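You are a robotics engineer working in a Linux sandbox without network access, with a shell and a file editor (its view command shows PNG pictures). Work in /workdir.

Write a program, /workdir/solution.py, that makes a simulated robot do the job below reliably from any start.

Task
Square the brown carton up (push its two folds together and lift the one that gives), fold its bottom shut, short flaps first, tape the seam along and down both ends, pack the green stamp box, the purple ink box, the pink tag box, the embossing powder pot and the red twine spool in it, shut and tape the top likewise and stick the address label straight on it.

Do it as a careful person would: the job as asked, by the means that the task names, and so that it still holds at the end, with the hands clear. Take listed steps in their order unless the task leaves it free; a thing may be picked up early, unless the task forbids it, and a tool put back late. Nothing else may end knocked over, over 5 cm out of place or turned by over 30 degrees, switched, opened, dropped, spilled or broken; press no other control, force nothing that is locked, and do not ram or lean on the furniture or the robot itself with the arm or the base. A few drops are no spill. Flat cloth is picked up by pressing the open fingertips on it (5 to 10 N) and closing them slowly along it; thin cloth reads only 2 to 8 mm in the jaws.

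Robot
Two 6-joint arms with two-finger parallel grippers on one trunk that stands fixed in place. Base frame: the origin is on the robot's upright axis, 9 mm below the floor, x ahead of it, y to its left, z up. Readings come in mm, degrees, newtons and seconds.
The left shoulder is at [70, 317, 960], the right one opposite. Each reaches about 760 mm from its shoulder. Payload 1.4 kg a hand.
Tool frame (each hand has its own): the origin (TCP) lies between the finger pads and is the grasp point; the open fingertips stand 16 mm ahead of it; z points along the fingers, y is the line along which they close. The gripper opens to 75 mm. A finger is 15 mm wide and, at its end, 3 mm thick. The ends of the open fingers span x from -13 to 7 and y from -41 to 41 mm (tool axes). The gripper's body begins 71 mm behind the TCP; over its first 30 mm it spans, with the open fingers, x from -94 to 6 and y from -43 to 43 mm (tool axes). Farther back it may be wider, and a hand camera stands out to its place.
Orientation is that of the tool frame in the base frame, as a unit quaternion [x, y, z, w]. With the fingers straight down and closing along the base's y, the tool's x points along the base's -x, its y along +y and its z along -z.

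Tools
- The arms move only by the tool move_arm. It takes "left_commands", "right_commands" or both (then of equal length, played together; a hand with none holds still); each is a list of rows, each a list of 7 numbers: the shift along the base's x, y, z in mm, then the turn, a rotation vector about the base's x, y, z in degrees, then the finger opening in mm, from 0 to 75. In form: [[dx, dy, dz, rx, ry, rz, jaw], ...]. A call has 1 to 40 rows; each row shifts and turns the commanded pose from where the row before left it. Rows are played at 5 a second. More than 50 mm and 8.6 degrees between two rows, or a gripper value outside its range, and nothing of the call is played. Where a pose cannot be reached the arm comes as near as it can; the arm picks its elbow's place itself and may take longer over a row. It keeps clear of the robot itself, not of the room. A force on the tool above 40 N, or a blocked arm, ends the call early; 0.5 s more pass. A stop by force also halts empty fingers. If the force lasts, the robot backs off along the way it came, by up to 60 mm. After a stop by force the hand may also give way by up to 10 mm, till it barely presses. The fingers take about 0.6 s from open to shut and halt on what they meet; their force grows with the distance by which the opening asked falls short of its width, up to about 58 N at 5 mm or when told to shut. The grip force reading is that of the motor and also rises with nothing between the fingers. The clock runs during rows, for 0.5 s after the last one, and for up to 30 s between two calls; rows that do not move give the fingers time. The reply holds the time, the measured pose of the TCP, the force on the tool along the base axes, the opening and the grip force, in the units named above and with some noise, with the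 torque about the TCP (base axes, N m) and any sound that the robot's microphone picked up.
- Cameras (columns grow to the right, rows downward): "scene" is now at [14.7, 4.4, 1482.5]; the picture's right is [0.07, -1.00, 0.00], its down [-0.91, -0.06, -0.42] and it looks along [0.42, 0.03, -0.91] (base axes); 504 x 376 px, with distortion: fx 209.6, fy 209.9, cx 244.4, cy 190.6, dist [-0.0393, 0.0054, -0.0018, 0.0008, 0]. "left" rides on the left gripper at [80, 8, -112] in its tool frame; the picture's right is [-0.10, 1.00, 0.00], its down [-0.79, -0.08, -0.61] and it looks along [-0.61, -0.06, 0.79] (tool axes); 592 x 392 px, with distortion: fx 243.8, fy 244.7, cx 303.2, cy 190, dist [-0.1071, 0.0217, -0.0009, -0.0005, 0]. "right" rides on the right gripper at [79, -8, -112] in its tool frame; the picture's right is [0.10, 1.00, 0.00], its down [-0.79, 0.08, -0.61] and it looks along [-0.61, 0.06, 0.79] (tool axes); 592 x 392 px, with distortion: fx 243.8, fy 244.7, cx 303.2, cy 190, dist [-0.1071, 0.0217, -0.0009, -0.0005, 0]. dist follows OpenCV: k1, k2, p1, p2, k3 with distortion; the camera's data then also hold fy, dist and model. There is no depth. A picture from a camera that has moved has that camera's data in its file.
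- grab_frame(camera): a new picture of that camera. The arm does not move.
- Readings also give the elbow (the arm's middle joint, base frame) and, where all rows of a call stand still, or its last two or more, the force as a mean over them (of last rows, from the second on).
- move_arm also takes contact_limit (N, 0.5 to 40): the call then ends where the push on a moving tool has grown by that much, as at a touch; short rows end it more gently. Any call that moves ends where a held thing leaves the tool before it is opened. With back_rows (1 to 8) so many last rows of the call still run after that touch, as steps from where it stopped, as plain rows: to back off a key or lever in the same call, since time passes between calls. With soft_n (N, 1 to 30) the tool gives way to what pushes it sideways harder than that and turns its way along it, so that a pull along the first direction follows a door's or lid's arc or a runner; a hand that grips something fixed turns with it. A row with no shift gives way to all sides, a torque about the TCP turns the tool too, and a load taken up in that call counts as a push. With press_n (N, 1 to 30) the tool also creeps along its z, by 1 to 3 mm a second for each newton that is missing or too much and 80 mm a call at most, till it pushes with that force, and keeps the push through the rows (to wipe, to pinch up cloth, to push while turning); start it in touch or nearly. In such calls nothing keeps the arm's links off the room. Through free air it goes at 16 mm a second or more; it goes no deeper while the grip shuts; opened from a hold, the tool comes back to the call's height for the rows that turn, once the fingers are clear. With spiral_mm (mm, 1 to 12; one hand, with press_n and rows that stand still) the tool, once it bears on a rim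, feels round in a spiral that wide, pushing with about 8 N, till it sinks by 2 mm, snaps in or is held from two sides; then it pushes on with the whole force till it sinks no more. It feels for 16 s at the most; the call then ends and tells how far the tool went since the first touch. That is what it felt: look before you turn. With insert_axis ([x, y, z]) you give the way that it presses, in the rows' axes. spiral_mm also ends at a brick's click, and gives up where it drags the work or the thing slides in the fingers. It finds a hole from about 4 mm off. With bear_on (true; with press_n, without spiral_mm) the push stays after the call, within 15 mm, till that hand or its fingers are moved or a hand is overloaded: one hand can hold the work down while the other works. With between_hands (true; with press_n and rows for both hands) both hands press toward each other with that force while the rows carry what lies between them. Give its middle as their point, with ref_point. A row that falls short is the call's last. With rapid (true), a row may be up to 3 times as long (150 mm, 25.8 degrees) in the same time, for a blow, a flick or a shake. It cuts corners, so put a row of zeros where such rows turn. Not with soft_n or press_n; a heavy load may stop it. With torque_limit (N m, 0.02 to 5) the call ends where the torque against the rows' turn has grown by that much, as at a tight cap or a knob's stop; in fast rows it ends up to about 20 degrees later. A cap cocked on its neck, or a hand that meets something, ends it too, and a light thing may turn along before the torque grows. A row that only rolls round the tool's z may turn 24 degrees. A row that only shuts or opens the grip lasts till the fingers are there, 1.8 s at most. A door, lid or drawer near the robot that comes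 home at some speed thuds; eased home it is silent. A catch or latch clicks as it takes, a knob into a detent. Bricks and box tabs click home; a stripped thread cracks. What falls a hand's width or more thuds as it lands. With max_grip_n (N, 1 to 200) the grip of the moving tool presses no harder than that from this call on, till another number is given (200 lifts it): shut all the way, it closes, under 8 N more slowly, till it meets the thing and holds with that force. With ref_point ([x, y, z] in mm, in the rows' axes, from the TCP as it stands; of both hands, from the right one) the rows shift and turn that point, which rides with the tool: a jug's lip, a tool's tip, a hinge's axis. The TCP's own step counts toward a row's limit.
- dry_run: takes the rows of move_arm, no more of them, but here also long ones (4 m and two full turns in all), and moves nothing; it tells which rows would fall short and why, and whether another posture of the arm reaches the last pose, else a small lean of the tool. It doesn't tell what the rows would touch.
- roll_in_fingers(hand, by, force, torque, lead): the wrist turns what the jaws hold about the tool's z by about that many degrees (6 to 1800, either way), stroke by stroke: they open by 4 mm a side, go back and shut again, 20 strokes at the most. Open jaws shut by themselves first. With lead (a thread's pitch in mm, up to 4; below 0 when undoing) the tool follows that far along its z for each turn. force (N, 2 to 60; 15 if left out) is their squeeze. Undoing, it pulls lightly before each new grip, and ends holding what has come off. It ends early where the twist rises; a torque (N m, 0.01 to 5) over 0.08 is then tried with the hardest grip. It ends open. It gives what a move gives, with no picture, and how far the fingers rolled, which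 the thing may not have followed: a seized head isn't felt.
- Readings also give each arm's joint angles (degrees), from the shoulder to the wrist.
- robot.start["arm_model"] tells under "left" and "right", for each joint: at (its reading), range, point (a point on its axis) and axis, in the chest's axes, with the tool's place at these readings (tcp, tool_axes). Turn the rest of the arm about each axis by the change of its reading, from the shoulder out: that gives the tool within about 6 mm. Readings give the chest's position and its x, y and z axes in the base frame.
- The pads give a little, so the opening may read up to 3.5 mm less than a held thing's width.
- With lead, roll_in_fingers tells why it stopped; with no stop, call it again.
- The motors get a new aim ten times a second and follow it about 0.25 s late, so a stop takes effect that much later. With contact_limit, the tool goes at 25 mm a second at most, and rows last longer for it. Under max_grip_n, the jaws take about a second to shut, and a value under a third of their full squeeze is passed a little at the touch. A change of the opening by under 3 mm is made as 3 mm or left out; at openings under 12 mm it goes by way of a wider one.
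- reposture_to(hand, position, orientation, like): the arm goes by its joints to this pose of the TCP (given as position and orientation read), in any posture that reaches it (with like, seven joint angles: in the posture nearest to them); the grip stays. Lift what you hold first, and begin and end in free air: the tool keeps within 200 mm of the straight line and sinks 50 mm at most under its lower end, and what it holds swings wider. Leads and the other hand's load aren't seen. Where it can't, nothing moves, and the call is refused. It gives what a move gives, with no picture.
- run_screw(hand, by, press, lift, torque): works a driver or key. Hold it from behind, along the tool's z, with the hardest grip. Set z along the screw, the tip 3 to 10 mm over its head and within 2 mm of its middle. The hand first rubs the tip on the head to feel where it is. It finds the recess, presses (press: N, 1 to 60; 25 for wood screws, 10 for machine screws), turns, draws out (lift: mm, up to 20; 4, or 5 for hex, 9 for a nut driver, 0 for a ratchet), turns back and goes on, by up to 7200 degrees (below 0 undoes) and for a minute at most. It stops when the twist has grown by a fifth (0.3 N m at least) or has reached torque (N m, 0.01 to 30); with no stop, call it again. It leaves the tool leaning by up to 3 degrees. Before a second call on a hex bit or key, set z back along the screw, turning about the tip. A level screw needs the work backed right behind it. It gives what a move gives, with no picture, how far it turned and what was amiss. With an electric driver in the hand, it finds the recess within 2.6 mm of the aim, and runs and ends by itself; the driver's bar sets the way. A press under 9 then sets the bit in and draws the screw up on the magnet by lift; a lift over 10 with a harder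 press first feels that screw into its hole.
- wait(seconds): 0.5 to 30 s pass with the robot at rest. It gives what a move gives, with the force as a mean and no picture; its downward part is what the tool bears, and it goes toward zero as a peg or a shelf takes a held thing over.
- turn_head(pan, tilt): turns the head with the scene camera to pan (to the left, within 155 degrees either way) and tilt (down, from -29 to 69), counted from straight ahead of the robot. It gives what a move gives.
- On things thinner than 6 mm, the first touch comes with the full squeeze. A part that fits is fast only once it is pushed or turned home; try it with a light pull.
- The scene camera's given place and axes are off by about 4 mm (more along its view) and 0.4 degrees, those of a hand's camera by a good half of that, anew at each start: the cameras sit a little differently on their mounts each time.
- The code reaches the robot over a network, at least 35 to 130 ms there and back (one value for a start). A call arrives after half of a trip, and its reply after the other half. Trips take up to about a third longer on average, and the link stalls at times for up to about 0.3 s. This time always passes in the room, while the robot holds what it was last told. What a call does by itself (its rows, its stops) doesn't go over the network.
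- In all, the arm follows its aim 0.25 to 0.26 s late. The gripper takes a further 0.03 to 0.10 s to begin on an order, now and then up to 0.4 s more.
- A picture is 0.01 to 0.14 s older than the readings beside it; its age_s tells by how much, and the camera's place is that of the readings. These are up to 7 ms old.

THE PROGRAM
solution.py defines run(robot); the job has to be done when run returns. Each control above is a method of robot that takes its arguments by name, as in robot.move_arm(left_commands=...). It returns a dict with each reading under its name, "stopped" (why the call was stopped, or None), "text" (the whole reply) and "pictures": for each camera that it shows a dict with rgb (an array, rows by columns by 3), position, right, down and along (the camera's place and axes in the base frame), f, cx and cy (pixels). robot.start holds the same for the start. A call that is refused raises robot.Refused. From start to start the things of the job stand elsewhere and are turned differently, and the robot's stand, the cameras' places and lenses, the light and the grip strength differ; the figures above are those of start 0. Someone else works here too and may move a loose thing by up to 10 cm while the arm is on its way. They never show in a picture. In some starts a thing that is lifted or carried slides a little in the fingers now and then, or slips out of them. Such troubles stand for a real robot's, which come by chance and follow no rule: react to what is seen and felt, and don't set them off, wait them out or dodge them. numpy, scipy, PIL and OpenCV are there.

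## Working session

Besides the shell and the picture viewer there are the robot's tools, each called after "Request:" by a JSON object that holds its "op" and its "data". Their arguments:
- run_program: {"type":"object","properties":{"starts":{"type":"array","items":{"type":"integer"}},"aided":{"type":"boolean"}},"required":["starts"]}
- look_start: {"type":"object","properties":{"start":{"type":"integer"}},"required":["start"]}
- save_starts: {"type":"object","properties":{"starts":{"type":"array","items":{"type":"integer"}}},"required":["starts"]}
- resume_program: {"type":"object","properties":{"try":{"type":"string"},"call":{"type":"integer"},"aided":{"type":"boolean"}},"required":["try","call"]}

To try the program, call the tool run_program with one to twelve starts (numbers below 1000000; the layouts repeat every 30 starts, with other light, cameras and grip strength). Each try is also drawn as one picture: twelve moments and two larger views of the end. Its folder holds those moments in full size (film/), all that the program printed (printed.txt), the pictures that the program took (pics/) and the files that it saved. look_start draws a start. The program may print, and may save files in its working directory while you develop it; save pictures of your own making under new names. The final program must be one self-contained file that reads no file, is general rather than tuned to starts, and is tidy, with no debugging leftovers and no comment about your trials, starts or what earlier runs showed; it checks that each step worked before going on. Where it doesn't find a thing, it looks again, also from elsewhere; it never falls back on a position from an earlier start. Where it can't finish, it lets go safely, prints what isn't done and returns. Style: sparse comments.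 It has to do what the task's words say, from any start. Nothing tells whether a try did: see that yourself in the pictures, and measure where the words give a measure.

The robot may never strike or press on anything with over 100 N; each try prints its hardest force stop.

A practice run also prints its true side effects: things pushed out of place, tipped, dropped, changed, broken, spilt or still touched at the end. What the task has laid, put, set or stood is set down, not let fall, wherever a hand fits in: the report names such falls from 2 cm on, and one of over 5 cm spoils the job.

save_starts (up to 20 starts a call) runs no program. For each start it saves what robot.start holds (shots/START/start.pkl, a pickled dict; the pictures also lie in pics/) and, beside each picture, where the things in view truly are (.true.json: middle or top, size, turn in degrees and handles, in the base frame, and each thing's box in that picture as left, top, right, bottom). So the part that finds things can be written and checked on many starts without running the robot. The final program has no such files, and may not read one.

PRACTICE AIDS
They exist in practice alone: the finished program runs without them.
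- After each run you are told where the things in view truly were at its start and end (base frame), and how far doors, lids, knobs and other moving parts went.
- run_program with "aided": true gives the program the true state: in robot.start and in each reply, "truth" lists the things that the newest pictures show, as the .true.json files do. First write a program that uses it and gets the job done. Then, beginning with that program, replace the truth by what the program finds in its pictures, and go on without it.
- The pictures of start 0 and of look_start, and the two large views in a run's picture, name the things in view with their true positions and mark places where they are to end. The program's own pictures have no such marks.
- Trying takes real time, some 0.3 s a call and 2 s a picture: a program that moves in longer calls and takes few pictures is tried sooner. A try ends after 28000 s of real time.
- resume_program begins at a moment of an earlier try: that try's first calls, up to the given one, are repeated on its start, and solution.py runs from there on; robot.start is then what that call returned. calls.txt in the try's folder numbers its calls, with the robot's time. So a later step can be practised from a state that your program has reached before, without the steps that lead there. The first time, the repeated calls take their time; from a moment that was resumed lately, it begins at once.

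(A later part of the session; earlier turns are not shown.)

```bash
cd /workdir; grep -v miss runs/096_start169/log.txt | head -120
```

```text
0 t0 STEP 0 look at the bench
59 t56   sightings 3309 4161
59 t56   cal [-0.1 0.7 -0.2 -1 -0.2 0.9] [0.3 -0.1 0.2 -3.1 -1.7 2.8]
59 t56   fit carton ok 0.70 [348.9 99.8 739.5 -105.9] d [-111.1 19.8 -0.5 -15.9] [325.0, 184.0, 818.0] -106 
59 t56   fit tape gun ok 0.74 [341 -165 765.5 1.8] d [71.4 35.8 -2.8 1.8] 
59 t56   fit label feeder ok 0.60 [394 -318.9 816.1 -17.4] d [4.4 41.9 0.7 -17.4] 
59 t56   fit tray ok 0.73 [455 460.8 740.3 -3 ] d [105.4 11.6 0.9 -3 ] 
59 t56   fit purple ink box ok 0.63 [421.7 471 745.3 -3.3] d [-33.4 10.2 -1 -0.2] [([418.0, 472.0, 759.0], -3.0)]
59 t56   fit pink tag box ok 0.69 [416.8 381.7 744.9 -2.8] d [-38.2 -79.1 -1.4 0.2] [([414.0, 382.0, 757.0], -3.0)]
59 t56   fit embossing powder pot ok 0.73 [505.7 512.6 743.2 -3 ] d [50.7 51.8 -3.1 0 ] [([502.0, 514.0, 765.0], -3.0)]
59 t56   fit red twine spool ok 0.55 [500.8 417.7 746.4 -3 ] d [45.8 -43.1 0.1 -0 ] [([498.0, 419.0, 766.0], -3.0)]
59 t56   fit green stamp box ok 0.60 [426.6 559.4 744.5 -3.3] d [-28.4 98.6 -1.7 -0.3] [([423.0, 560.0, 761.0], -3.0)]
59 t56 STEP 1 square the carton up
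63 t89   fit carton ok 0.67 [349.6 100.1 739.7 -105.7] d [-0 0.9 0.3 0.1] [325.0, 184.0, 818.0] -106 LW=2
69 t100   fit carton ok 0.69 [372.3 108.4 739.3 -96 ] d [-7.7 0.4 -0 -2 ] [334.0, 188.0, 818.0] -96 LW=2
73 t105   fit carton ok 0.68 [371.4 108.9 739.6 -96 ] d [-0.8 0.5 0.3 0 ] [334.0, 188.0, 818.0] -96 LW=2
79 t116   fit carton ok 0.70 [378.7 110.4 739.8 -93.8] d [-1.3 2.4 0.4 0.2] [338.0, 189.0, 818.0] -94 LW=2
83 t121   fit carton ok 0.71 [379 110.6 739.3 -93.9] d [0.3 0.2 -0.5 -0.1] [338.0, 189.0, 818.0] -94 LW=2
86 t126   down -1.30 8.61
89 t130   down -0.98 -0.48
90 t132   touch -0.98 -0.48 9.75 3.50 15.70
91 t136   squeezed 18.94 10.50 3.10 15.00
92 t138   bend 36 [1.7 182.3 0.6] [-2 -153.9 94.1] 25.41
93 t143   bend 90 [-4 71.2 1.3] [-0.9 -132 146 ] 124.98
95 t149   bend 103 [1.2 200.7 220.7] [-9.3 -136.2 107 ] 18.73
100 t156   fit carton NO 0.25 [376 66.3 739.4 -93.9 3 0 0 0 0 ] d [0 0 0 0] [336.0, 169.0, 818.0] -95 LW=46
100 t156   fit carton NO 0.25 [374 38 739.4 -93.9 25 0 0 0 0 ] d [0 0 0 0] [336.0, 169.0, 818.0] -95 LW=46
100 t156   fit carton NO 0.15 [372.2 11.8 739.4 -93.9 50 0 0 0 0 ] d [0 0 0 0] [336.0, 169.0, 818.0] -95 LW=46
100 t156   fit carton NO 0.15 [371.3 -0.5 739.4 -93.9 68 0 0 0 0 ] d [0 0 0 0] [336.0, 169.0, 818.0] -95 LW=46
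100 t156   fit carton NO 0.11 [371 -4.9 739.4 -93.9 80 0 0 0 0 ] d [0 0 0 0] [336.0, 169.0, 818.0] -95 LW=46
100 t156   fit carton NO 0.21 [379 110.6 739.3 -93.9] d [0 0 0 0] [336.0, 169.0, 818.0] -95 LW=46
107 t169   fit carton NO 0.39 [376 66.3 739.4 -93.9 3 0 0 0 0 ] d [0 0 0 0] [336.0, 169.0, 818.0] -95 
107 t169   fit carton ok 0.61 [377.6 113.6 740.2 -94.8 40.2 1 0 1.4 4.7] d [3.6 75.6 0.8 -0.8] [336.0, 169.0, 818.0] -95 
107 t169   fit carton ok 0.66 [378.7 114.3 740.7 -95 42 -2.3 0.5 3.2 2.9] d [6.5 102.5 1.3 -1.1] [336.0, 169.0, 818.0] -95 
107 t169   fit carton NO 0.30 [371.3 -0.5 739.4 -93.9 68 0 0 0 0 ] d [0 0 0 0] [336.0, 169.0, 818.0] -95 
107 t169   fit carton NO 0.28 [371 -4.9 739.4 -93.9 80 0 0 0 0 ] d [0 0 0 0] [336.0, 169.0, 818.0] -95 
107 t169   fit carton NO 0.32 [379 110.6 739.3 -93.9] d [0 0 0 0] [336.0, 169.0, 818.0] -95 
111 t185   fit carton ok 0.71 [378.5 113.4 739.9 -95 42.3 -2.3 0.5 1.2 1.5] d [-0.2 -0.9 -0.8 -0 ] [336.0, 169.0, 818.0] -95 LW=46
114 t190   down -1.43
115 t192   touch -1.43 -8.87 3.80 12.90
120 t198   fit carton NO 0.18 [382.5 159.9 739.4 -95 3 0 0 0 0 ] d [0 0 0 0] [336.0, 164.0, 818.0] -94 LW=46
120 t198   fit carton NO 0.24 [380 131.6 739.4 -95 25 0 0 0 0 ] d [0 0 0 0] [336.0, 164.0, 818.0] -94 LW=46
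120 t198   fit carton ok 0.68 [380.2 108.5 740 -94.6 42.5 -1.3 1.1 2.8 1.5] d [2.5 3.1 0.7 0.4] [336.0, 164.0, 818.0] -94 LW=46
124 t204   fit carton ok 0.70 [379.8 109.2 740 -94.4 42.4 -1.3 1.1 1.5 1.7] d [-0.4 0.7 -0.1 0.2] [336.0, 164.0, 818.0] -94 LW=46
127 t209   down -1.15
128 t211   touch -1.15 -8.31 3.80 15.70
133 t217   fit carton NO 0.18 [383.5 156.7 739.4 -94.4 3 0 0 0 0 ] d [0 0 0 0] [338.0, 159.0, 818.0] -93 LW=46
133 t217   fit carton NO 0.26 [381.3 128.4 739.4 -94.4 25 0 0 0 0 ] d [0 0 0 0] [338.0, 159.0, 818.0] -93 LW=46
133 t217   fit carton ok 0.68 [381.5 104.5 740 -93.9 42.6 -1.1 1.4 2.5 0.7] d [2.2 2.3 0.6 0.5] [338.0, 159.0, 818.0] -93 LW=46
137 t222   fit carton ok 0.69 [382.5 104.8 740.1 -93.6 42.5 -1.3 1.8 1.9 1.6] d [1 0.4 0.1 0.3] [338.0, 159.0, 818.0] -93 LW=46
140 t227   down -1.35
141 t229   touch -1.35 -7.02 3.80 19.90
146 t236   fit carton NO 0.18 [385.5 153.5 739.4 -93.6 3 0 0 0 0 ] d [0 0 0 0] [339.0, 158.0, 818.0] -93 LW=46
146 t236   fit carton ok 0.67 [381.9 104.2 739.3 -93.8 42.4 -0.8 0.5 1.5 -0.2] d [-1.8 -20.9 -0.1 -0.2] [339.0, 158.0, 818.0] -93 LW=46
150 t240   fit carton ok 0.70 [383.6 104.5 739.7 -93.2 42.3 -1.2 0.5 1.3 1.5] d [1.7 0.2 0.4 0.6] [339.0, 158.0, 818.0] -93 LW=46
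153 t245   down -1.16
154 t247   touch -1.16 -5.34 3.80 15.70
159 t253   fit carton NO 0.18 [386.4 154.5 739.4 -93.2 3 0 0 0 0 ] d [0 0 0 0] [340.0, 159.0, 818.0] -93 LW=46
159 t253   fit carton NO 0.26 [384.8 126.2 739.4 -93.2 25 0 0 0 0 ] d [0 0 0 0] [340.0, 159.0, 818.0] -93 LW=46
159 t253   fit carton ok 0.68 [384.4 105.6 740 -93.1 42.7 -1.2 0.2 2.2 0.3] d [1 5.7 0.6 0 ] [340.0, 159.0, 818.0] -93 LW=46
163 t258   fit carton ok 0.69 [385.5 106 739.6 -92.7 42.2 -1.7 0.2 1.4 1.7] d [1.2 0.4 -0.4 0.5] [340.0, 159.0, 818.0] -93 LW=46
166 t264   down -1.11
167 t266   touch -1.11 -4.55 3.50 12.90
172 t272   fit carton NO 0.18 [387.9 157.1 739.4 -92.7 3 0 0 0 0 ] d [0 0 0 0] [341.0, 162.0, 818.0] -92 LW=46
172 t272   fit carton NO 0.27 [386.6 128.7 739.4 -92.7 25 0 0 0 0 ] d [0 0 0 0] [341.0, 162.0, 818.0] -92 LW=46
172 t272   fit carton ok 0.69 [385.7 107.9 740.1 -92.9 42.6 -1.5 1.1 2.8 1 ] d [0.3 5.5 0.7 -0.2] [341.0, 162.0, 818.0] -92 LW=46
176 t277   fit carton ok 0.70 [386.3 108.5 739.5 -92.6 42.2 -2.1 1.1 1.6 1.7] d [0.6 0.5 -0.6 0.3] [341.0, 162.0, 818.0] -92 LW=46
179 t282   down -1.41
180 t284   touch -1.41 -5.18 3.80 15.70
185 t290   fit carton NO 0.18 [388.5 158.6 739.4 -92.6 3 0 0 0 0 ] d [0 0 0 0] [342.0, 163.0, 818.0] -92 LW=46
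185 t290   fit carton NO 0.28 [387.2 130.2 739.4 -92.6 25 0 0 0 0 ] d [0 0 0 0] [342.0, 163.0, 818.0] -92 LW=46
185 t290   fit carton ok 0.69 [386.6 109.2 740.8 -92.4 42.9 -1.5 -0.3 2.6 1.1] d [0.6 5.3 1.5 0.1] [342.0, 163.0, 818.0] -92 LW=46
185 t290 FAILED Traceback (most recent call last):
  File "solution.py", line 2410, in run
    log('STEP', i, words); step()
                           ~~~~^^
  File "solution.py", line 1516, in square
    raise Failed("the carton does not open")
<run_path>.Failed: the carton does not open
```

```bash
cd /workdir && for d in runs/085_* runs/094_* runs/095_* runs/096_*; do echo "$d: $(grep -h ' bend ' $d/log.txt | sed 's/^[0-9]* t[0-9]* *//' | tr '\n' '|' | cut -c1-330)"; done; cat src/c_bot.py | sed -n 1,250p
```

```text
runs/085_start137: bend 36 [-1 182.9 -0.3] [0.6 -148.6 96.2] 27.07|bend 90 [-1.1 49.9 0.9] [-1.8 -153.5 144.5] 123.34|bend 149 [0.5 179 219.5] [7.4 -51.3 103.6] 114.42|
runs/085_start138: bend 36 [-1 177.5 0.8] [4.7 -159.1 91.9] 24.35|bend 90 [0.5 138 2 ] [0.3 -67.4 146 ] 122.31|bend 149 [-3.2 265.5 213.5] [7.8 38.3 104.8] 120.99|
runs/085_start139: bend 36 [0 184.7 0.3] [-3.3 -152.5 93.2] 24.05|bend 90 [-1.3 78.9 1.8] [-0.6 -129.7 146.2] 120.12|bend 149 [0.3 208.3 218 ] [4.3 -15.9 104.2] 122.36|
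runs/085_start140: bend 36 [0.2 182.6 0.8] [-0.6 -156 90.9] 22.10|bend 90 [-0.3 52.2 1.1] [0.7 -159.7 148.2] 114.57|bend 149 [-0.4 181.9 217.5] [5.9 -45.6 105.4] 118.75|
runs/085_start141: bend 36 [-0.4 182.5 0.9] [0.1 -155.1 89.1] 23.25|bend 90 [0.4 152.7 1.8] [-0.2 -46.6 145.6] 126.34|bend 149 [0.2 282.2 215.8] [12.9 48 104.5] 112.57|
runs/085_start142: bend 36 [-1 183 0.5] [-0.7 -152 93.2] 25.57|bend 90 [0.2 46.4 1.5] [-0.4 -158.6 146.7] 121.99|bend 149 [1.5 176.8 213.8] [7.4 -46.9 103.9] 123.86|
runs/085_start143: bend 36 [1.7 179.8 1.7] [-2 -162.9 85.7] 19.21|bend 90 [-3.4 85.1 3.2] [2.3 -123.4 148.7] 117.85|bend 149 [-1.8 213.7 217.9] [6.4 -6.8 106.8] 125.04|
runs/085_start144: bend 36 [2.2 178.8 2.8] [0.8 -159.4 89 ] 20.11|bend 90 [14 98.3 4.1] [-3.9 -169 145.6] 66.10|bend 90 [2.4 52.8 4.9] [0.2 -134.9 150.7] 131.47|bend 149 [-1.2 180.6 218.4] [4.7 -45.5 108.4] 117.66|
runs/085_start145: bend 36 [-1.3 181.6 2.3] [1.6 -157.4 90.4] 21.90|bend 90 [3.1 50.1 3.1] [-2.1 -158.4 148.6] 117.81|bend 149 [0.4 180.2 215.3] [9.8 -49 108.1] 119.00|
runs/085_start146: bend 36 [-0.9 183.2 0 ] [3.6 -153.2 93 ] 23.71|bend 90 [1.6 52 1.3] [2.2 -158.4 148 ] 116.34|bend 149 [-0.2 182.8 216.8] [10.3 -42.3 103.3] 120.46|
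runs/094_start159: bend 36 [-1.7 187.1 -0.2] [1.1 -150.1 89.9] 23.34|bend 90 [-0.1 147.6 0.9] [-1.5 -59.7 146.4] 119.19|bend 149 [-1.5 274.9 216.7] [8.6 42.3 105.5] 114.50|
runs/094_start160: bend 36 [1.4 178.4 0.9] [-1.3 -160.4 92 ] 24.01|bend 90 [2.2 48.8 2 ] [1.7 -162.6 148.3] 117.73|bend 149 [6.8 179 216.5] [7 -47 105.4] 123.03|
runs/094_start161: bend 36 [-0.5 183.3 1.8] [-0.3 -152.3 95.1] 25.55|bend 90 [-0.4 128.3 2.4] [0.1 -81.9 148.2] 118.04|bend 149 [-0.5 257.7 215.3] [6.4 33.6 105.6] 124.24|
runs/094_start162: bend 36 [-0.5 181 1.5] [3.5 -156.6 91.8] 23.64|bend 90 [1.5 48.2 2.6] [1.7 -158.9 148.3] 119.86|bend 149 [-0.4 176.4 220.6] [11.8 -54.1 105.6] 115.21|
runs/094_start163: bend 36 [-1 183.8 -0.1] [0.9 -151.6 91.7] 25.11|bend 90 [-0.2 61 1.6] [-0.7 -154.7 148.3] 111.96|bend 149 [3.6 190.5 212.6] [5.7 -41.2 106.6] 118.09|
runs/094_start164: bend 36 [-4.3 176.9 0.5] [0.1 -155.9 94.2] 25.56|bend 90 [-2.8 50.3 1.5] [-5.4 -148.1 144.7] 126.75|bend 149 [-1 178.7 217.5] [2.9 -55 103.1] 111.19|
runs/094_start165: bend 36 [-1.8 185.6 1.7] [-1 -152.7 91.5] 23.82|bend 90 [1.5 128.6 2.6] [-0.7 -87.6 148.4] 113.04|bend 149 [-0.6 258.3 216.7] [5.8 33.8 105.5] 123.26|
runs/094_start166: bend 36 [-1.5 183.5 1.6] [1 -153.2 91.6] 23.74|bend 90 [0.5 179.2 2.3] [2.2 -25 146.4] 122.36|bend 149 [-1.1 307.9 218.8] [-1 74.4 103.7] 111.96|
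runs/094_start167: bend 36 [-1.3 181.6 -0.4] [1.7 -145.9 99.8] 28.60|bend 90 [-2.6 41.8 0.4] [-3.5 -156 144.9] 126.05|bend 149 [-1.4 169.6 216.5] [8 -55.9 103.5] 118.60|
runs/094_start168: bend 36 [1.5 177.4 0.1] [2.9 -158 91.6] 25.32|bend 90 [-0.6 133.2 1.5] [-1.7 -66.7 144.8] 127.05|bend 149 [0.3 264.1 218.2] [7.3 32 104.2] 114.29|
runs/094_start169: 
runs/094_start170: bend 36 [-0.8 181.2 0.3] [-1.8 -160.6 88.2] 20.70|bend 90 [2.7 50.1 1.6] [0.1 -161.3 148.7] 116.03|bend 149 [0.9 179.6 218.8] [9.6 -47.8 105.7] 119.65|
runs/095_start163: bend 36 [-1.8 185.5 -0.7] [4.6 -143.3 101.1] 28.60|bend 90 [1.7 53 1 ] [-3.6 -149 151 ] 121.22|bend 149 [-0.9 179.9 220.8] [1.6 -53 84 ] 102.71|
runs/095_start164: bend 36 [3.1 179.8 1.5] [1.9 -155.2 95 ] 24.18|bend 90 [3.5 55.9 1.8] [-6.8 -137.5 145.2] 130.97|bend 149 [1.9 184.4 218.5] [-1.1 -59.8 105.3] 102.72|
runs/095_start165: bend 36 [0.9 177.5 2 ] [-0.3 -159.4 92.6] 24.63|bend 90 [0.1 136.8 2.8] [2.2 -68.8 147.2] 122.28|bend 149 [-0.8 266 215.8] [-3.4 17.6 52.1] 76.02|
runs/095_start169: bend 36 [0.4 182.9 0.6] [0.1 -152.9 92.8] 25.02|bend 90 [0.6 79 1.4] [0.6 -131.6 146.7] 117.38|bend 149 [0.2 207.5 218.1] [7 -15.7 104.5] 122.70|
runs/095_start171: bend 36 [-0.8 181.4 0.8] [2.9 -157.1 91.9] 22.07|bend 90 [1.8 146.7 2 ] [-0.9 -56.9 145.8] 123.23|bend 149 [1.6 275.8 216.7] [6.6 38.8 104.6] 110.31|
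runs/095_start173: bend 36 [-4 180.5 0.8] [0.4 -156.2 93 ] 24.77|bend 90 [1.3 83.9 1.4] [-0.7 -136.6 148.2] 109.02|bend 149 [0.5 214.7 216.8] [9.8 -14.7 106.8] 119.28|
runs/095_start174: bend 36 [-0.7 184.5 2.3] [5.1 -164.8 85.2] 11.27|bend 90 [11.7 83.1 3.3] [-5 -160 153.5] 84.08|bend 90 [5.2 46.3 3.4] [-1.1 -142.6 151.8] 130.00|bend 149 [-0.1 174.8 217.5] [4.3 -53.5 108.6] 117.40|
runs/095_start175: bend 36 [-1.1 179.9 2.1] [4 -175.3 82.6] 6.67|bend 2 [-1 179.9 1.9] [1 -189.4 7.8] 1.46|bend 36 [0 172.8 3.1] [0 -146.1 91.2] 40.51|bend 90 [4.5 58.8 2.6] [-2.6 -172.3 127.7] 108.52|bend 90 [-0.4 122.5 2.4] [-3.1 -86.1 146.9] 101.70|bend 149 [1.2 254.2 217.7] [4.5 26.3 104.3] 100.94|
runs/096_start165: bend 36 [0.1 178.8 1.5] [2 -156.8 93.2] 24.98|bend 90 [0.4 120.5 2.4] [-0.7 -93.4 148 ] 114.15|bend 103 [-0.4 250.5 217.1] [-0.9 -59.7 142.4] 53.85|bend 118 [-0.5 250.6 217.1] [0.4 -25 127.7] 83.15|bend 149 [-0.4 250.6 217.1] [5.2 26.5 105.2] 122.29|
runs/096_start169: bend 36 [1.7 182.3 0.6] [-2 -153.9 94.1] 25.41|bend 90 [-4 71.2 1.3] [-0.9 -132 146 ] 124.98|bend 103 [1.2 200.7 220.7] [-9.3 -136.2 107 ] 18.73|
runs/096_start174: bend 36 [1.8 180 1.7] [1.1 -155.1 90 ] 21.32|bend 90 [8.7 145.6 2.7] [0.7 -166.9 118.6] 34.45|bend 90 [1.7 40.2 3 ] [-4.2 -142 148.7] 134.50|bend 103 [-0.5 165.3 217.1] [-2.7 -123.4 142.9] 69.86|bend 118 [-0.5 165.3 217.1] [-3.9 -93.8 120.4] 91.35|bend 149 [-0.5 165.3 217.1] [1.7 -56.2 107.3] 120.68|
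runs/096_start175: bend 36 [0.1 185.3 1.3] [0.9 -151.3 91.5] 23.28|bend 90 [1.1 57 2.3] [-0.7 -154.3 148.3] 114.90|bend 103 [0.4 184.2 217.7] [-0.7 -119.7 141.1] 58.26|bend 118 [0.4 184.2 217.7] [0.9 -85.6 123 ] 85.79|bend 149 [0.4 184.2 217.7] [9.4 -42.1 106.2] 119.27|
# ---------------------------------------------------------------- motion

STIFFNESS = np.radians(vec(80, 80, 80, 10, 10, 10))
NO_FORCE = np.zeros(3)
FRICTION = vec(0.12, 0.3, 0.28, 0.25, 0.25, 0.22)
FLEX = vec(0.03, 0.035, 0.025, 0.31, 0.7, 0.3)
BACKLASH = -vec(0.12, 0.02, 0, 0.01, 0.02, 0.01)


def detour(start, end, rooms, spread, wanted):
    """A short path that keeps each kind of room as wanted, or as much as its ends allow; and what it lacks of that."""
    s = np.linspace(0, 1, 21)
    bends = np.array([np.interp(s, (0, 0.25, 0.75, 1), shape) for shape in ((0, 1, 0, 0), (0, 0, 1, 0))]).T
    line = start + s[:, None] * (end - start)
    direct = np.array(rooms(line[None]))
    need = np.minimum(wanted, np.minimum(direct[..., :1] + 2 * wanted * s, direct[..., -1:] + 2 * wanted * (1 - s)))
    best, lack, random = np.zeros((2, len(start))), need - direct, np.random.default_rng(0)
    for scale in (1, 1, 0.6, 0.4, 0.25, 0.15) if lack.max() > 0.15 * wanted else ():
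        tries = best + scale * np.linspace(0, 1.3, 90)[:, None, None] * random.normal(0, spread, (90,) + best.shape)
        paths = line + bends @ tries
        lacks = np.maximum(need - rooms(paths), 0).max(0)
        i = (dot(lacks, lacks) + 20 * norm(np.diff(paths, axis=1) / spread).sum(1)).argmin()
        best, lack = tries[i], lacks[i]
    return line + bends @ best, lack.max()


def as_balls(points, radius=0):
    return np.pad(points, ((0, 0), (0, 1)), constant_values=radius)


def apart(balls, others):
    a, b = balls[..., :3], np.swapaxes(others[..., :3], -1, -2)
    squared = dot(a, a)[..., None] + (b * b).sum(-2)[..., None, :] - 2 * a @ b
    return (np.sqrt(abs(squared)) - balls[..., 3:] - others[..., None, :, 3]).min((-1, -2))


def clearance(balls, solids):
    return np.min([solid.gap(balls).min(-1) for solid in solids], 0, initial=np.inf)


class Arm:
    """The joints are springs: a force is made by aiming beyond the pose wanted."""

    def __init__(self, start, name):
        self.name, self.side = name, 1 if name == "left" else -1
        self.kin, self.told = Kinematics(start, name), Kinematics(start, name)
        self.offset, self.trim, self.sense = np.zeros((3, 6))
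        self.mount = np.eye(4)
        self.jaw = np.clip(start[name + "_width"], 0, 75)
        self.release()
        self.read(start)
        self.camera = inv(self.reading) @ camera_pose(start["pictures"][name])
        self.resync()

    def release(self):
        self.point, self.load, self.thing, self.held = TIP, (TIP, 0), None, None

    def hold(self, thing, grasp, point=None, load=(TIP, 0)):
        """The grasp, the working point and the weight's place are given in the thing's frame."""
        back, corners = inv(grasp), thing.corners[::1 + len(thing.corners) // 36]
        self.thing, self.grasp, self.hold_as = thing, grasp, partial(self.hold, thing, point=point, load=load)
        self.point, self.load = TIP if point is None else apply(back, point), (apply(back, load[0]), load[1])
        self.held = carried(back, as_balls(corners, 4))

    def read(self, reply):
        self.q = self.kin.angles(reply[self.name + "_joint angles"])
        self.reading = pose(reply[self.name + "_position"],
                            Rotation.from_quat(reply[self.name + "_orientation"]).as_matrix())
        self.width = reply[self.name + "_width"]

    def resync(self):
        self.force = NO_FORCE
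        self.sent, self.goal = self.reading, self.pose
        self.track = self.kin.solve(self.goal)[0]

    def anchor(self):
        """A wide miss in free air shows that the robot's commanded pose has parted from the one sent."""
        shift, turn = (self.pose - self.goal)[:3, 3], turn_between(self.goal, self.pose)
        log("  miss", self.name, norm(shift), norm(turn))
        if norm(shift) > 10 or norm(turn) > 3:
            self.sent = pose(self.sent[:3, 3] + shift, from_rotvec(turn) @ self.sent[:3, :3])

    def effort(self, q, force):
        return self.kin.torque(q, self.point, force) + self.kin.torque(q, self.load[0], self.load[1] * Z)

    def misreading(self, q, effort, sense):
        return self.offset + BACKLASH * sense - FLEX * (self.kin.weight(q) + effort)

    @property
    def pose(self):
        true = self.q + self.misreading(self.q, self.effort(self.q, self.force), self.sense)
        return self.kin.fk(true) @ inv(self.told.fk(self.q)) @ self.reading

    @property
    def tip(self):
        return apply(self.pose, self.point)

    def bearing(self, p):
        return azimuth(np.asarray(p)[:2] - self.kin.base[:2])

    def balls(self, bare=False):
        return self.kin.balls(self.kin.solve(self.pose)[0], self.width, None if bare else self.held)

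    def mirrored(self, q):
        return vec(*q) * (-self.side, 1, 1, 1, -self.side, -self.side)

    def room(self, q, solids=(), other=None, jaw=None, bare=False):
        """Millimetres between the arm in these postures and the robot itself, the solids or the other arm's balls."""
        jaw = self.jaw if jaw is None else jaw
        aimed = self.told.balls(q - self.offset, jaw)
        balls = self.kin.balls(q, jaw, None if bare else self.held)[..., 6:, :]
        own = np.minimum(apart(aimed[..., 14:, :], aimed[..., :5, :]), clearance(aimed[..., 6:, :], ROBOT_BODY)) - 10
        room = np.minimum(own, clearance(balls, solids))
        return room if other is None else np.minimum(room, apart(balls, other) - 10)

    def command(self, T, force):
        """The pose to send so that the tool comes to rest at T, pushing with this force."""
        kin = self.kin
        q = kin.solve(kin.nearest(T, self.point))[0]
        self.sense = np.clip(self.sense + (q - self.track) / 0.15, -1, 1)
        self.track = q
        effort = self.effort(q, force)
        aim = q - self.misreading(q, effort, self.sense) + effort / STIFFNESS + FRICTION * self.sense + self.trim
        low = np.maximum(kin.low + 0.5, (-180, -180, 20, -180, -180, -180))
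        return self.told.fk(np.clip(aim, low, kin.high - 0.5))


class Bot:
    def __init__(self, robot):
        self.robot = robot
        self.arms = self.left, self.right = Arm(robot.start, "left"), Arm(robot.start, "right")
        self.mount = np.eye(4)
        self.heard = ""

    def call(self, name, **arguments):
        try:
            reply = getattr(self.robot, name)(**arguments)
        except self.robot.Refused as refusal:
            raise Failed(f"{name} was refused: {refusal}")
        if "left_position" in reply:
            for arm in self.arms:
                arm.read(reply)
        self.heard += str(reply.get("heard", ""))
        for arm in self.arms:
            gone = f"({arm.name} hand): the held thing left" in str(reply.get("stopped"))
            if arm.thing and (gone or arm.width < min(np.ptp(arm.thing.corners, axis=0).min() - 2, 8)):
                raise self.lose(arm)
        return reply

    def lose(self, arm):
        thing = arm.thing
        thing.values[:2], thing.lost = (arm.pose @ inv(arm.grasp))[:2, 3], True
        arm.release()
        for arm in self.arms:
            arm.resync()
        return Failed(f"the {thing.name} slipped out of the fingers")

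    def move(self, paths, speed=35, turn=6.5, jaw=None, **options):
        """Plays waypoints (a pose, or a pose and a force) for one arm or both. False if it ended early."""
        length = max(map(len, paths.values()))
        ways = {}
        for arm, path in paths.items():
            way = [(arm.goal, arm.force)] + [w if isinstance(w, tuple) else (w, NO_FORCE) for w in path]
            ways[arm] = way + way[-1:] * (length + 1 - len(way))
            arm.jaw = arm.jaw if jaw is None else jaw
        rows = []
        for i in range(length):
            legs = {arm: way[i] + way[i + 1] for arm, way in ways.items()}
            n = math.ceil(max(max(norm(B[:3, 3] - A[:3, 3]) / speed, norm(turn_between(A, B)) / turn,
                                  norm(g - f) / 2.5, 1) for A, f, B, g in legs.values()) - 0.01)
            for s in np.arange(1, n + 1) / n:
                for arm, (A, f, B, g) in legs.items():
                    arm.goal, arm.force = blend(A, B, s, arm.point), f + s * (g - f)
                rows += self.rows_to({arm: arm.command(arm.goal, arm.force) for arm in legs})
        for i in range(0, len(rows), 40):
            reply = self.call("move_arm", **options,
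                              **{arm.name + "_commands": [row[arm] for row in rows[i:i + 40]] for arm in paths})
            if reply["stopped"] or "as far as the arm can" in reply["text"] or "would meet" in reply["text"]:
                for arm in paths:
                    arm.resync()
                return False
        return True

    @staticmethod
    def rows_to(commands):
        steps = {arm: np.r_[T[:3, 3] - arm.sent[:3, 3], turn_between(arm.sent, T)] for arm, T in commands.items()}
        n = math.ceil(max(max(norm(step[:3]) / 49, norm(step[3:]) / 8.5, 0.5) for step in steps.values()))
        for arm, T in commands.items():
            arm.sent = T
        return [{arm: [*map(float, step / n), float(arm.jaw)] for arm, step in steps.items()}] * n

    def go(self, arm, *path, **options):
        return self.move({arm: path}, **options)

    def both(self, path_of, **options):
        return self.move({arm: path_of(arm) for arm in self.arms}, **options)

    def grip(self, arm, jaw, **options):
        self.go(arm, *[(arm.goal, arm.force)] * 2, jaw=jaw, **options)
        return arm.width

    def settle(self, *arms, times=2):
        """Takes out what friction and load leave between the goal and the pose reached."""
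        for _ in range(times):
            for arm in arms:
                miss = arm.track - arm.kin.solve(arm.pose)[0]
                beyond = miss * arm.sense < 0
                arm.trim = arm.trim + np.where(beyond, miss - np.clip(miss, -FRICTION, FRICTION), miss)
                arm.sense = np.where(beyond & (abs(miss) > 0.12), np.sign(miss), arm.sense)
            self.move({arm: [arm.goal] for arm in arms})

    def travel(self, goals, fences, solids, jaw=None, haste=1):
        """Moves one arm or both to free poses, by the joints and around what is in the way."""
        def rooms(q):
            limits = np.minimum(np.minimum(q - arm.kin.low, arm.kin.high - q).min(-1), q[..., 2] - 28)
            balls = arm.kin.balls(q, arm.jaw, arm.held)[..., 6:, :]
            return arm.room(q, (), other), clearance(balls, fences), clearance(balls, solids or fences), 10 * limits

        plans = []
        for order in itertools.permutations(goals):
            paths, worst = {}, 0
            other = next((arm.balls() for arm in self.arms if arm not in goals), None)
            for arm in order:
                end = arm.kin.solve(arm.kin.nearest(goals[arm], arm.point))[0]
                paths[arm], lack = detour(arm.track, end, rooms, vec(10, 14, 18, 18, 14, 20), 25)
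                other, worst = arm.kin.balls(paths[arm], arm.jaw, arm.held), max(worst, lack)
            plans.append((worst, paths))
            if worst < 8:
                break
        worst, paths = min(plans, key=lambda plan: plan[0])
        if worst > 24:
            raise Failed("there is no free way for the arm")
        ways = {arm: arm.kin.fk(path) for arm, path in paths.items()}
        rows = np.max([[max(norm(B[:3, 3] - A[:3, 3]) / 42, norm(turn_between(A, B)) / 7.5, 1e-3)
                        for A, B in zip(way, way[1:])] for way in ways.values()], 0)
        pace = np.r_[0.4, np.ones(int(rows.sum())), 0.5, 0.2]
        stops = np.interp(pace.cumsum() / pace.sum(), np.r_[0, rows.cumsum() / rows.sum()], range(21))
        for arm in paths:
            arm.trim = 0 * arm.trim
        arrived = self.move({arm: list(arm.kin.fk(np.array([np.interp(stops, range(21), q) for q in path.T]).T))
                             for arm, path in paths.items()}, 49 * haste, 8.5 * haste, jaw)
        for arm in paths if arrived else ():
            arm.anchor()
        return arrived
```

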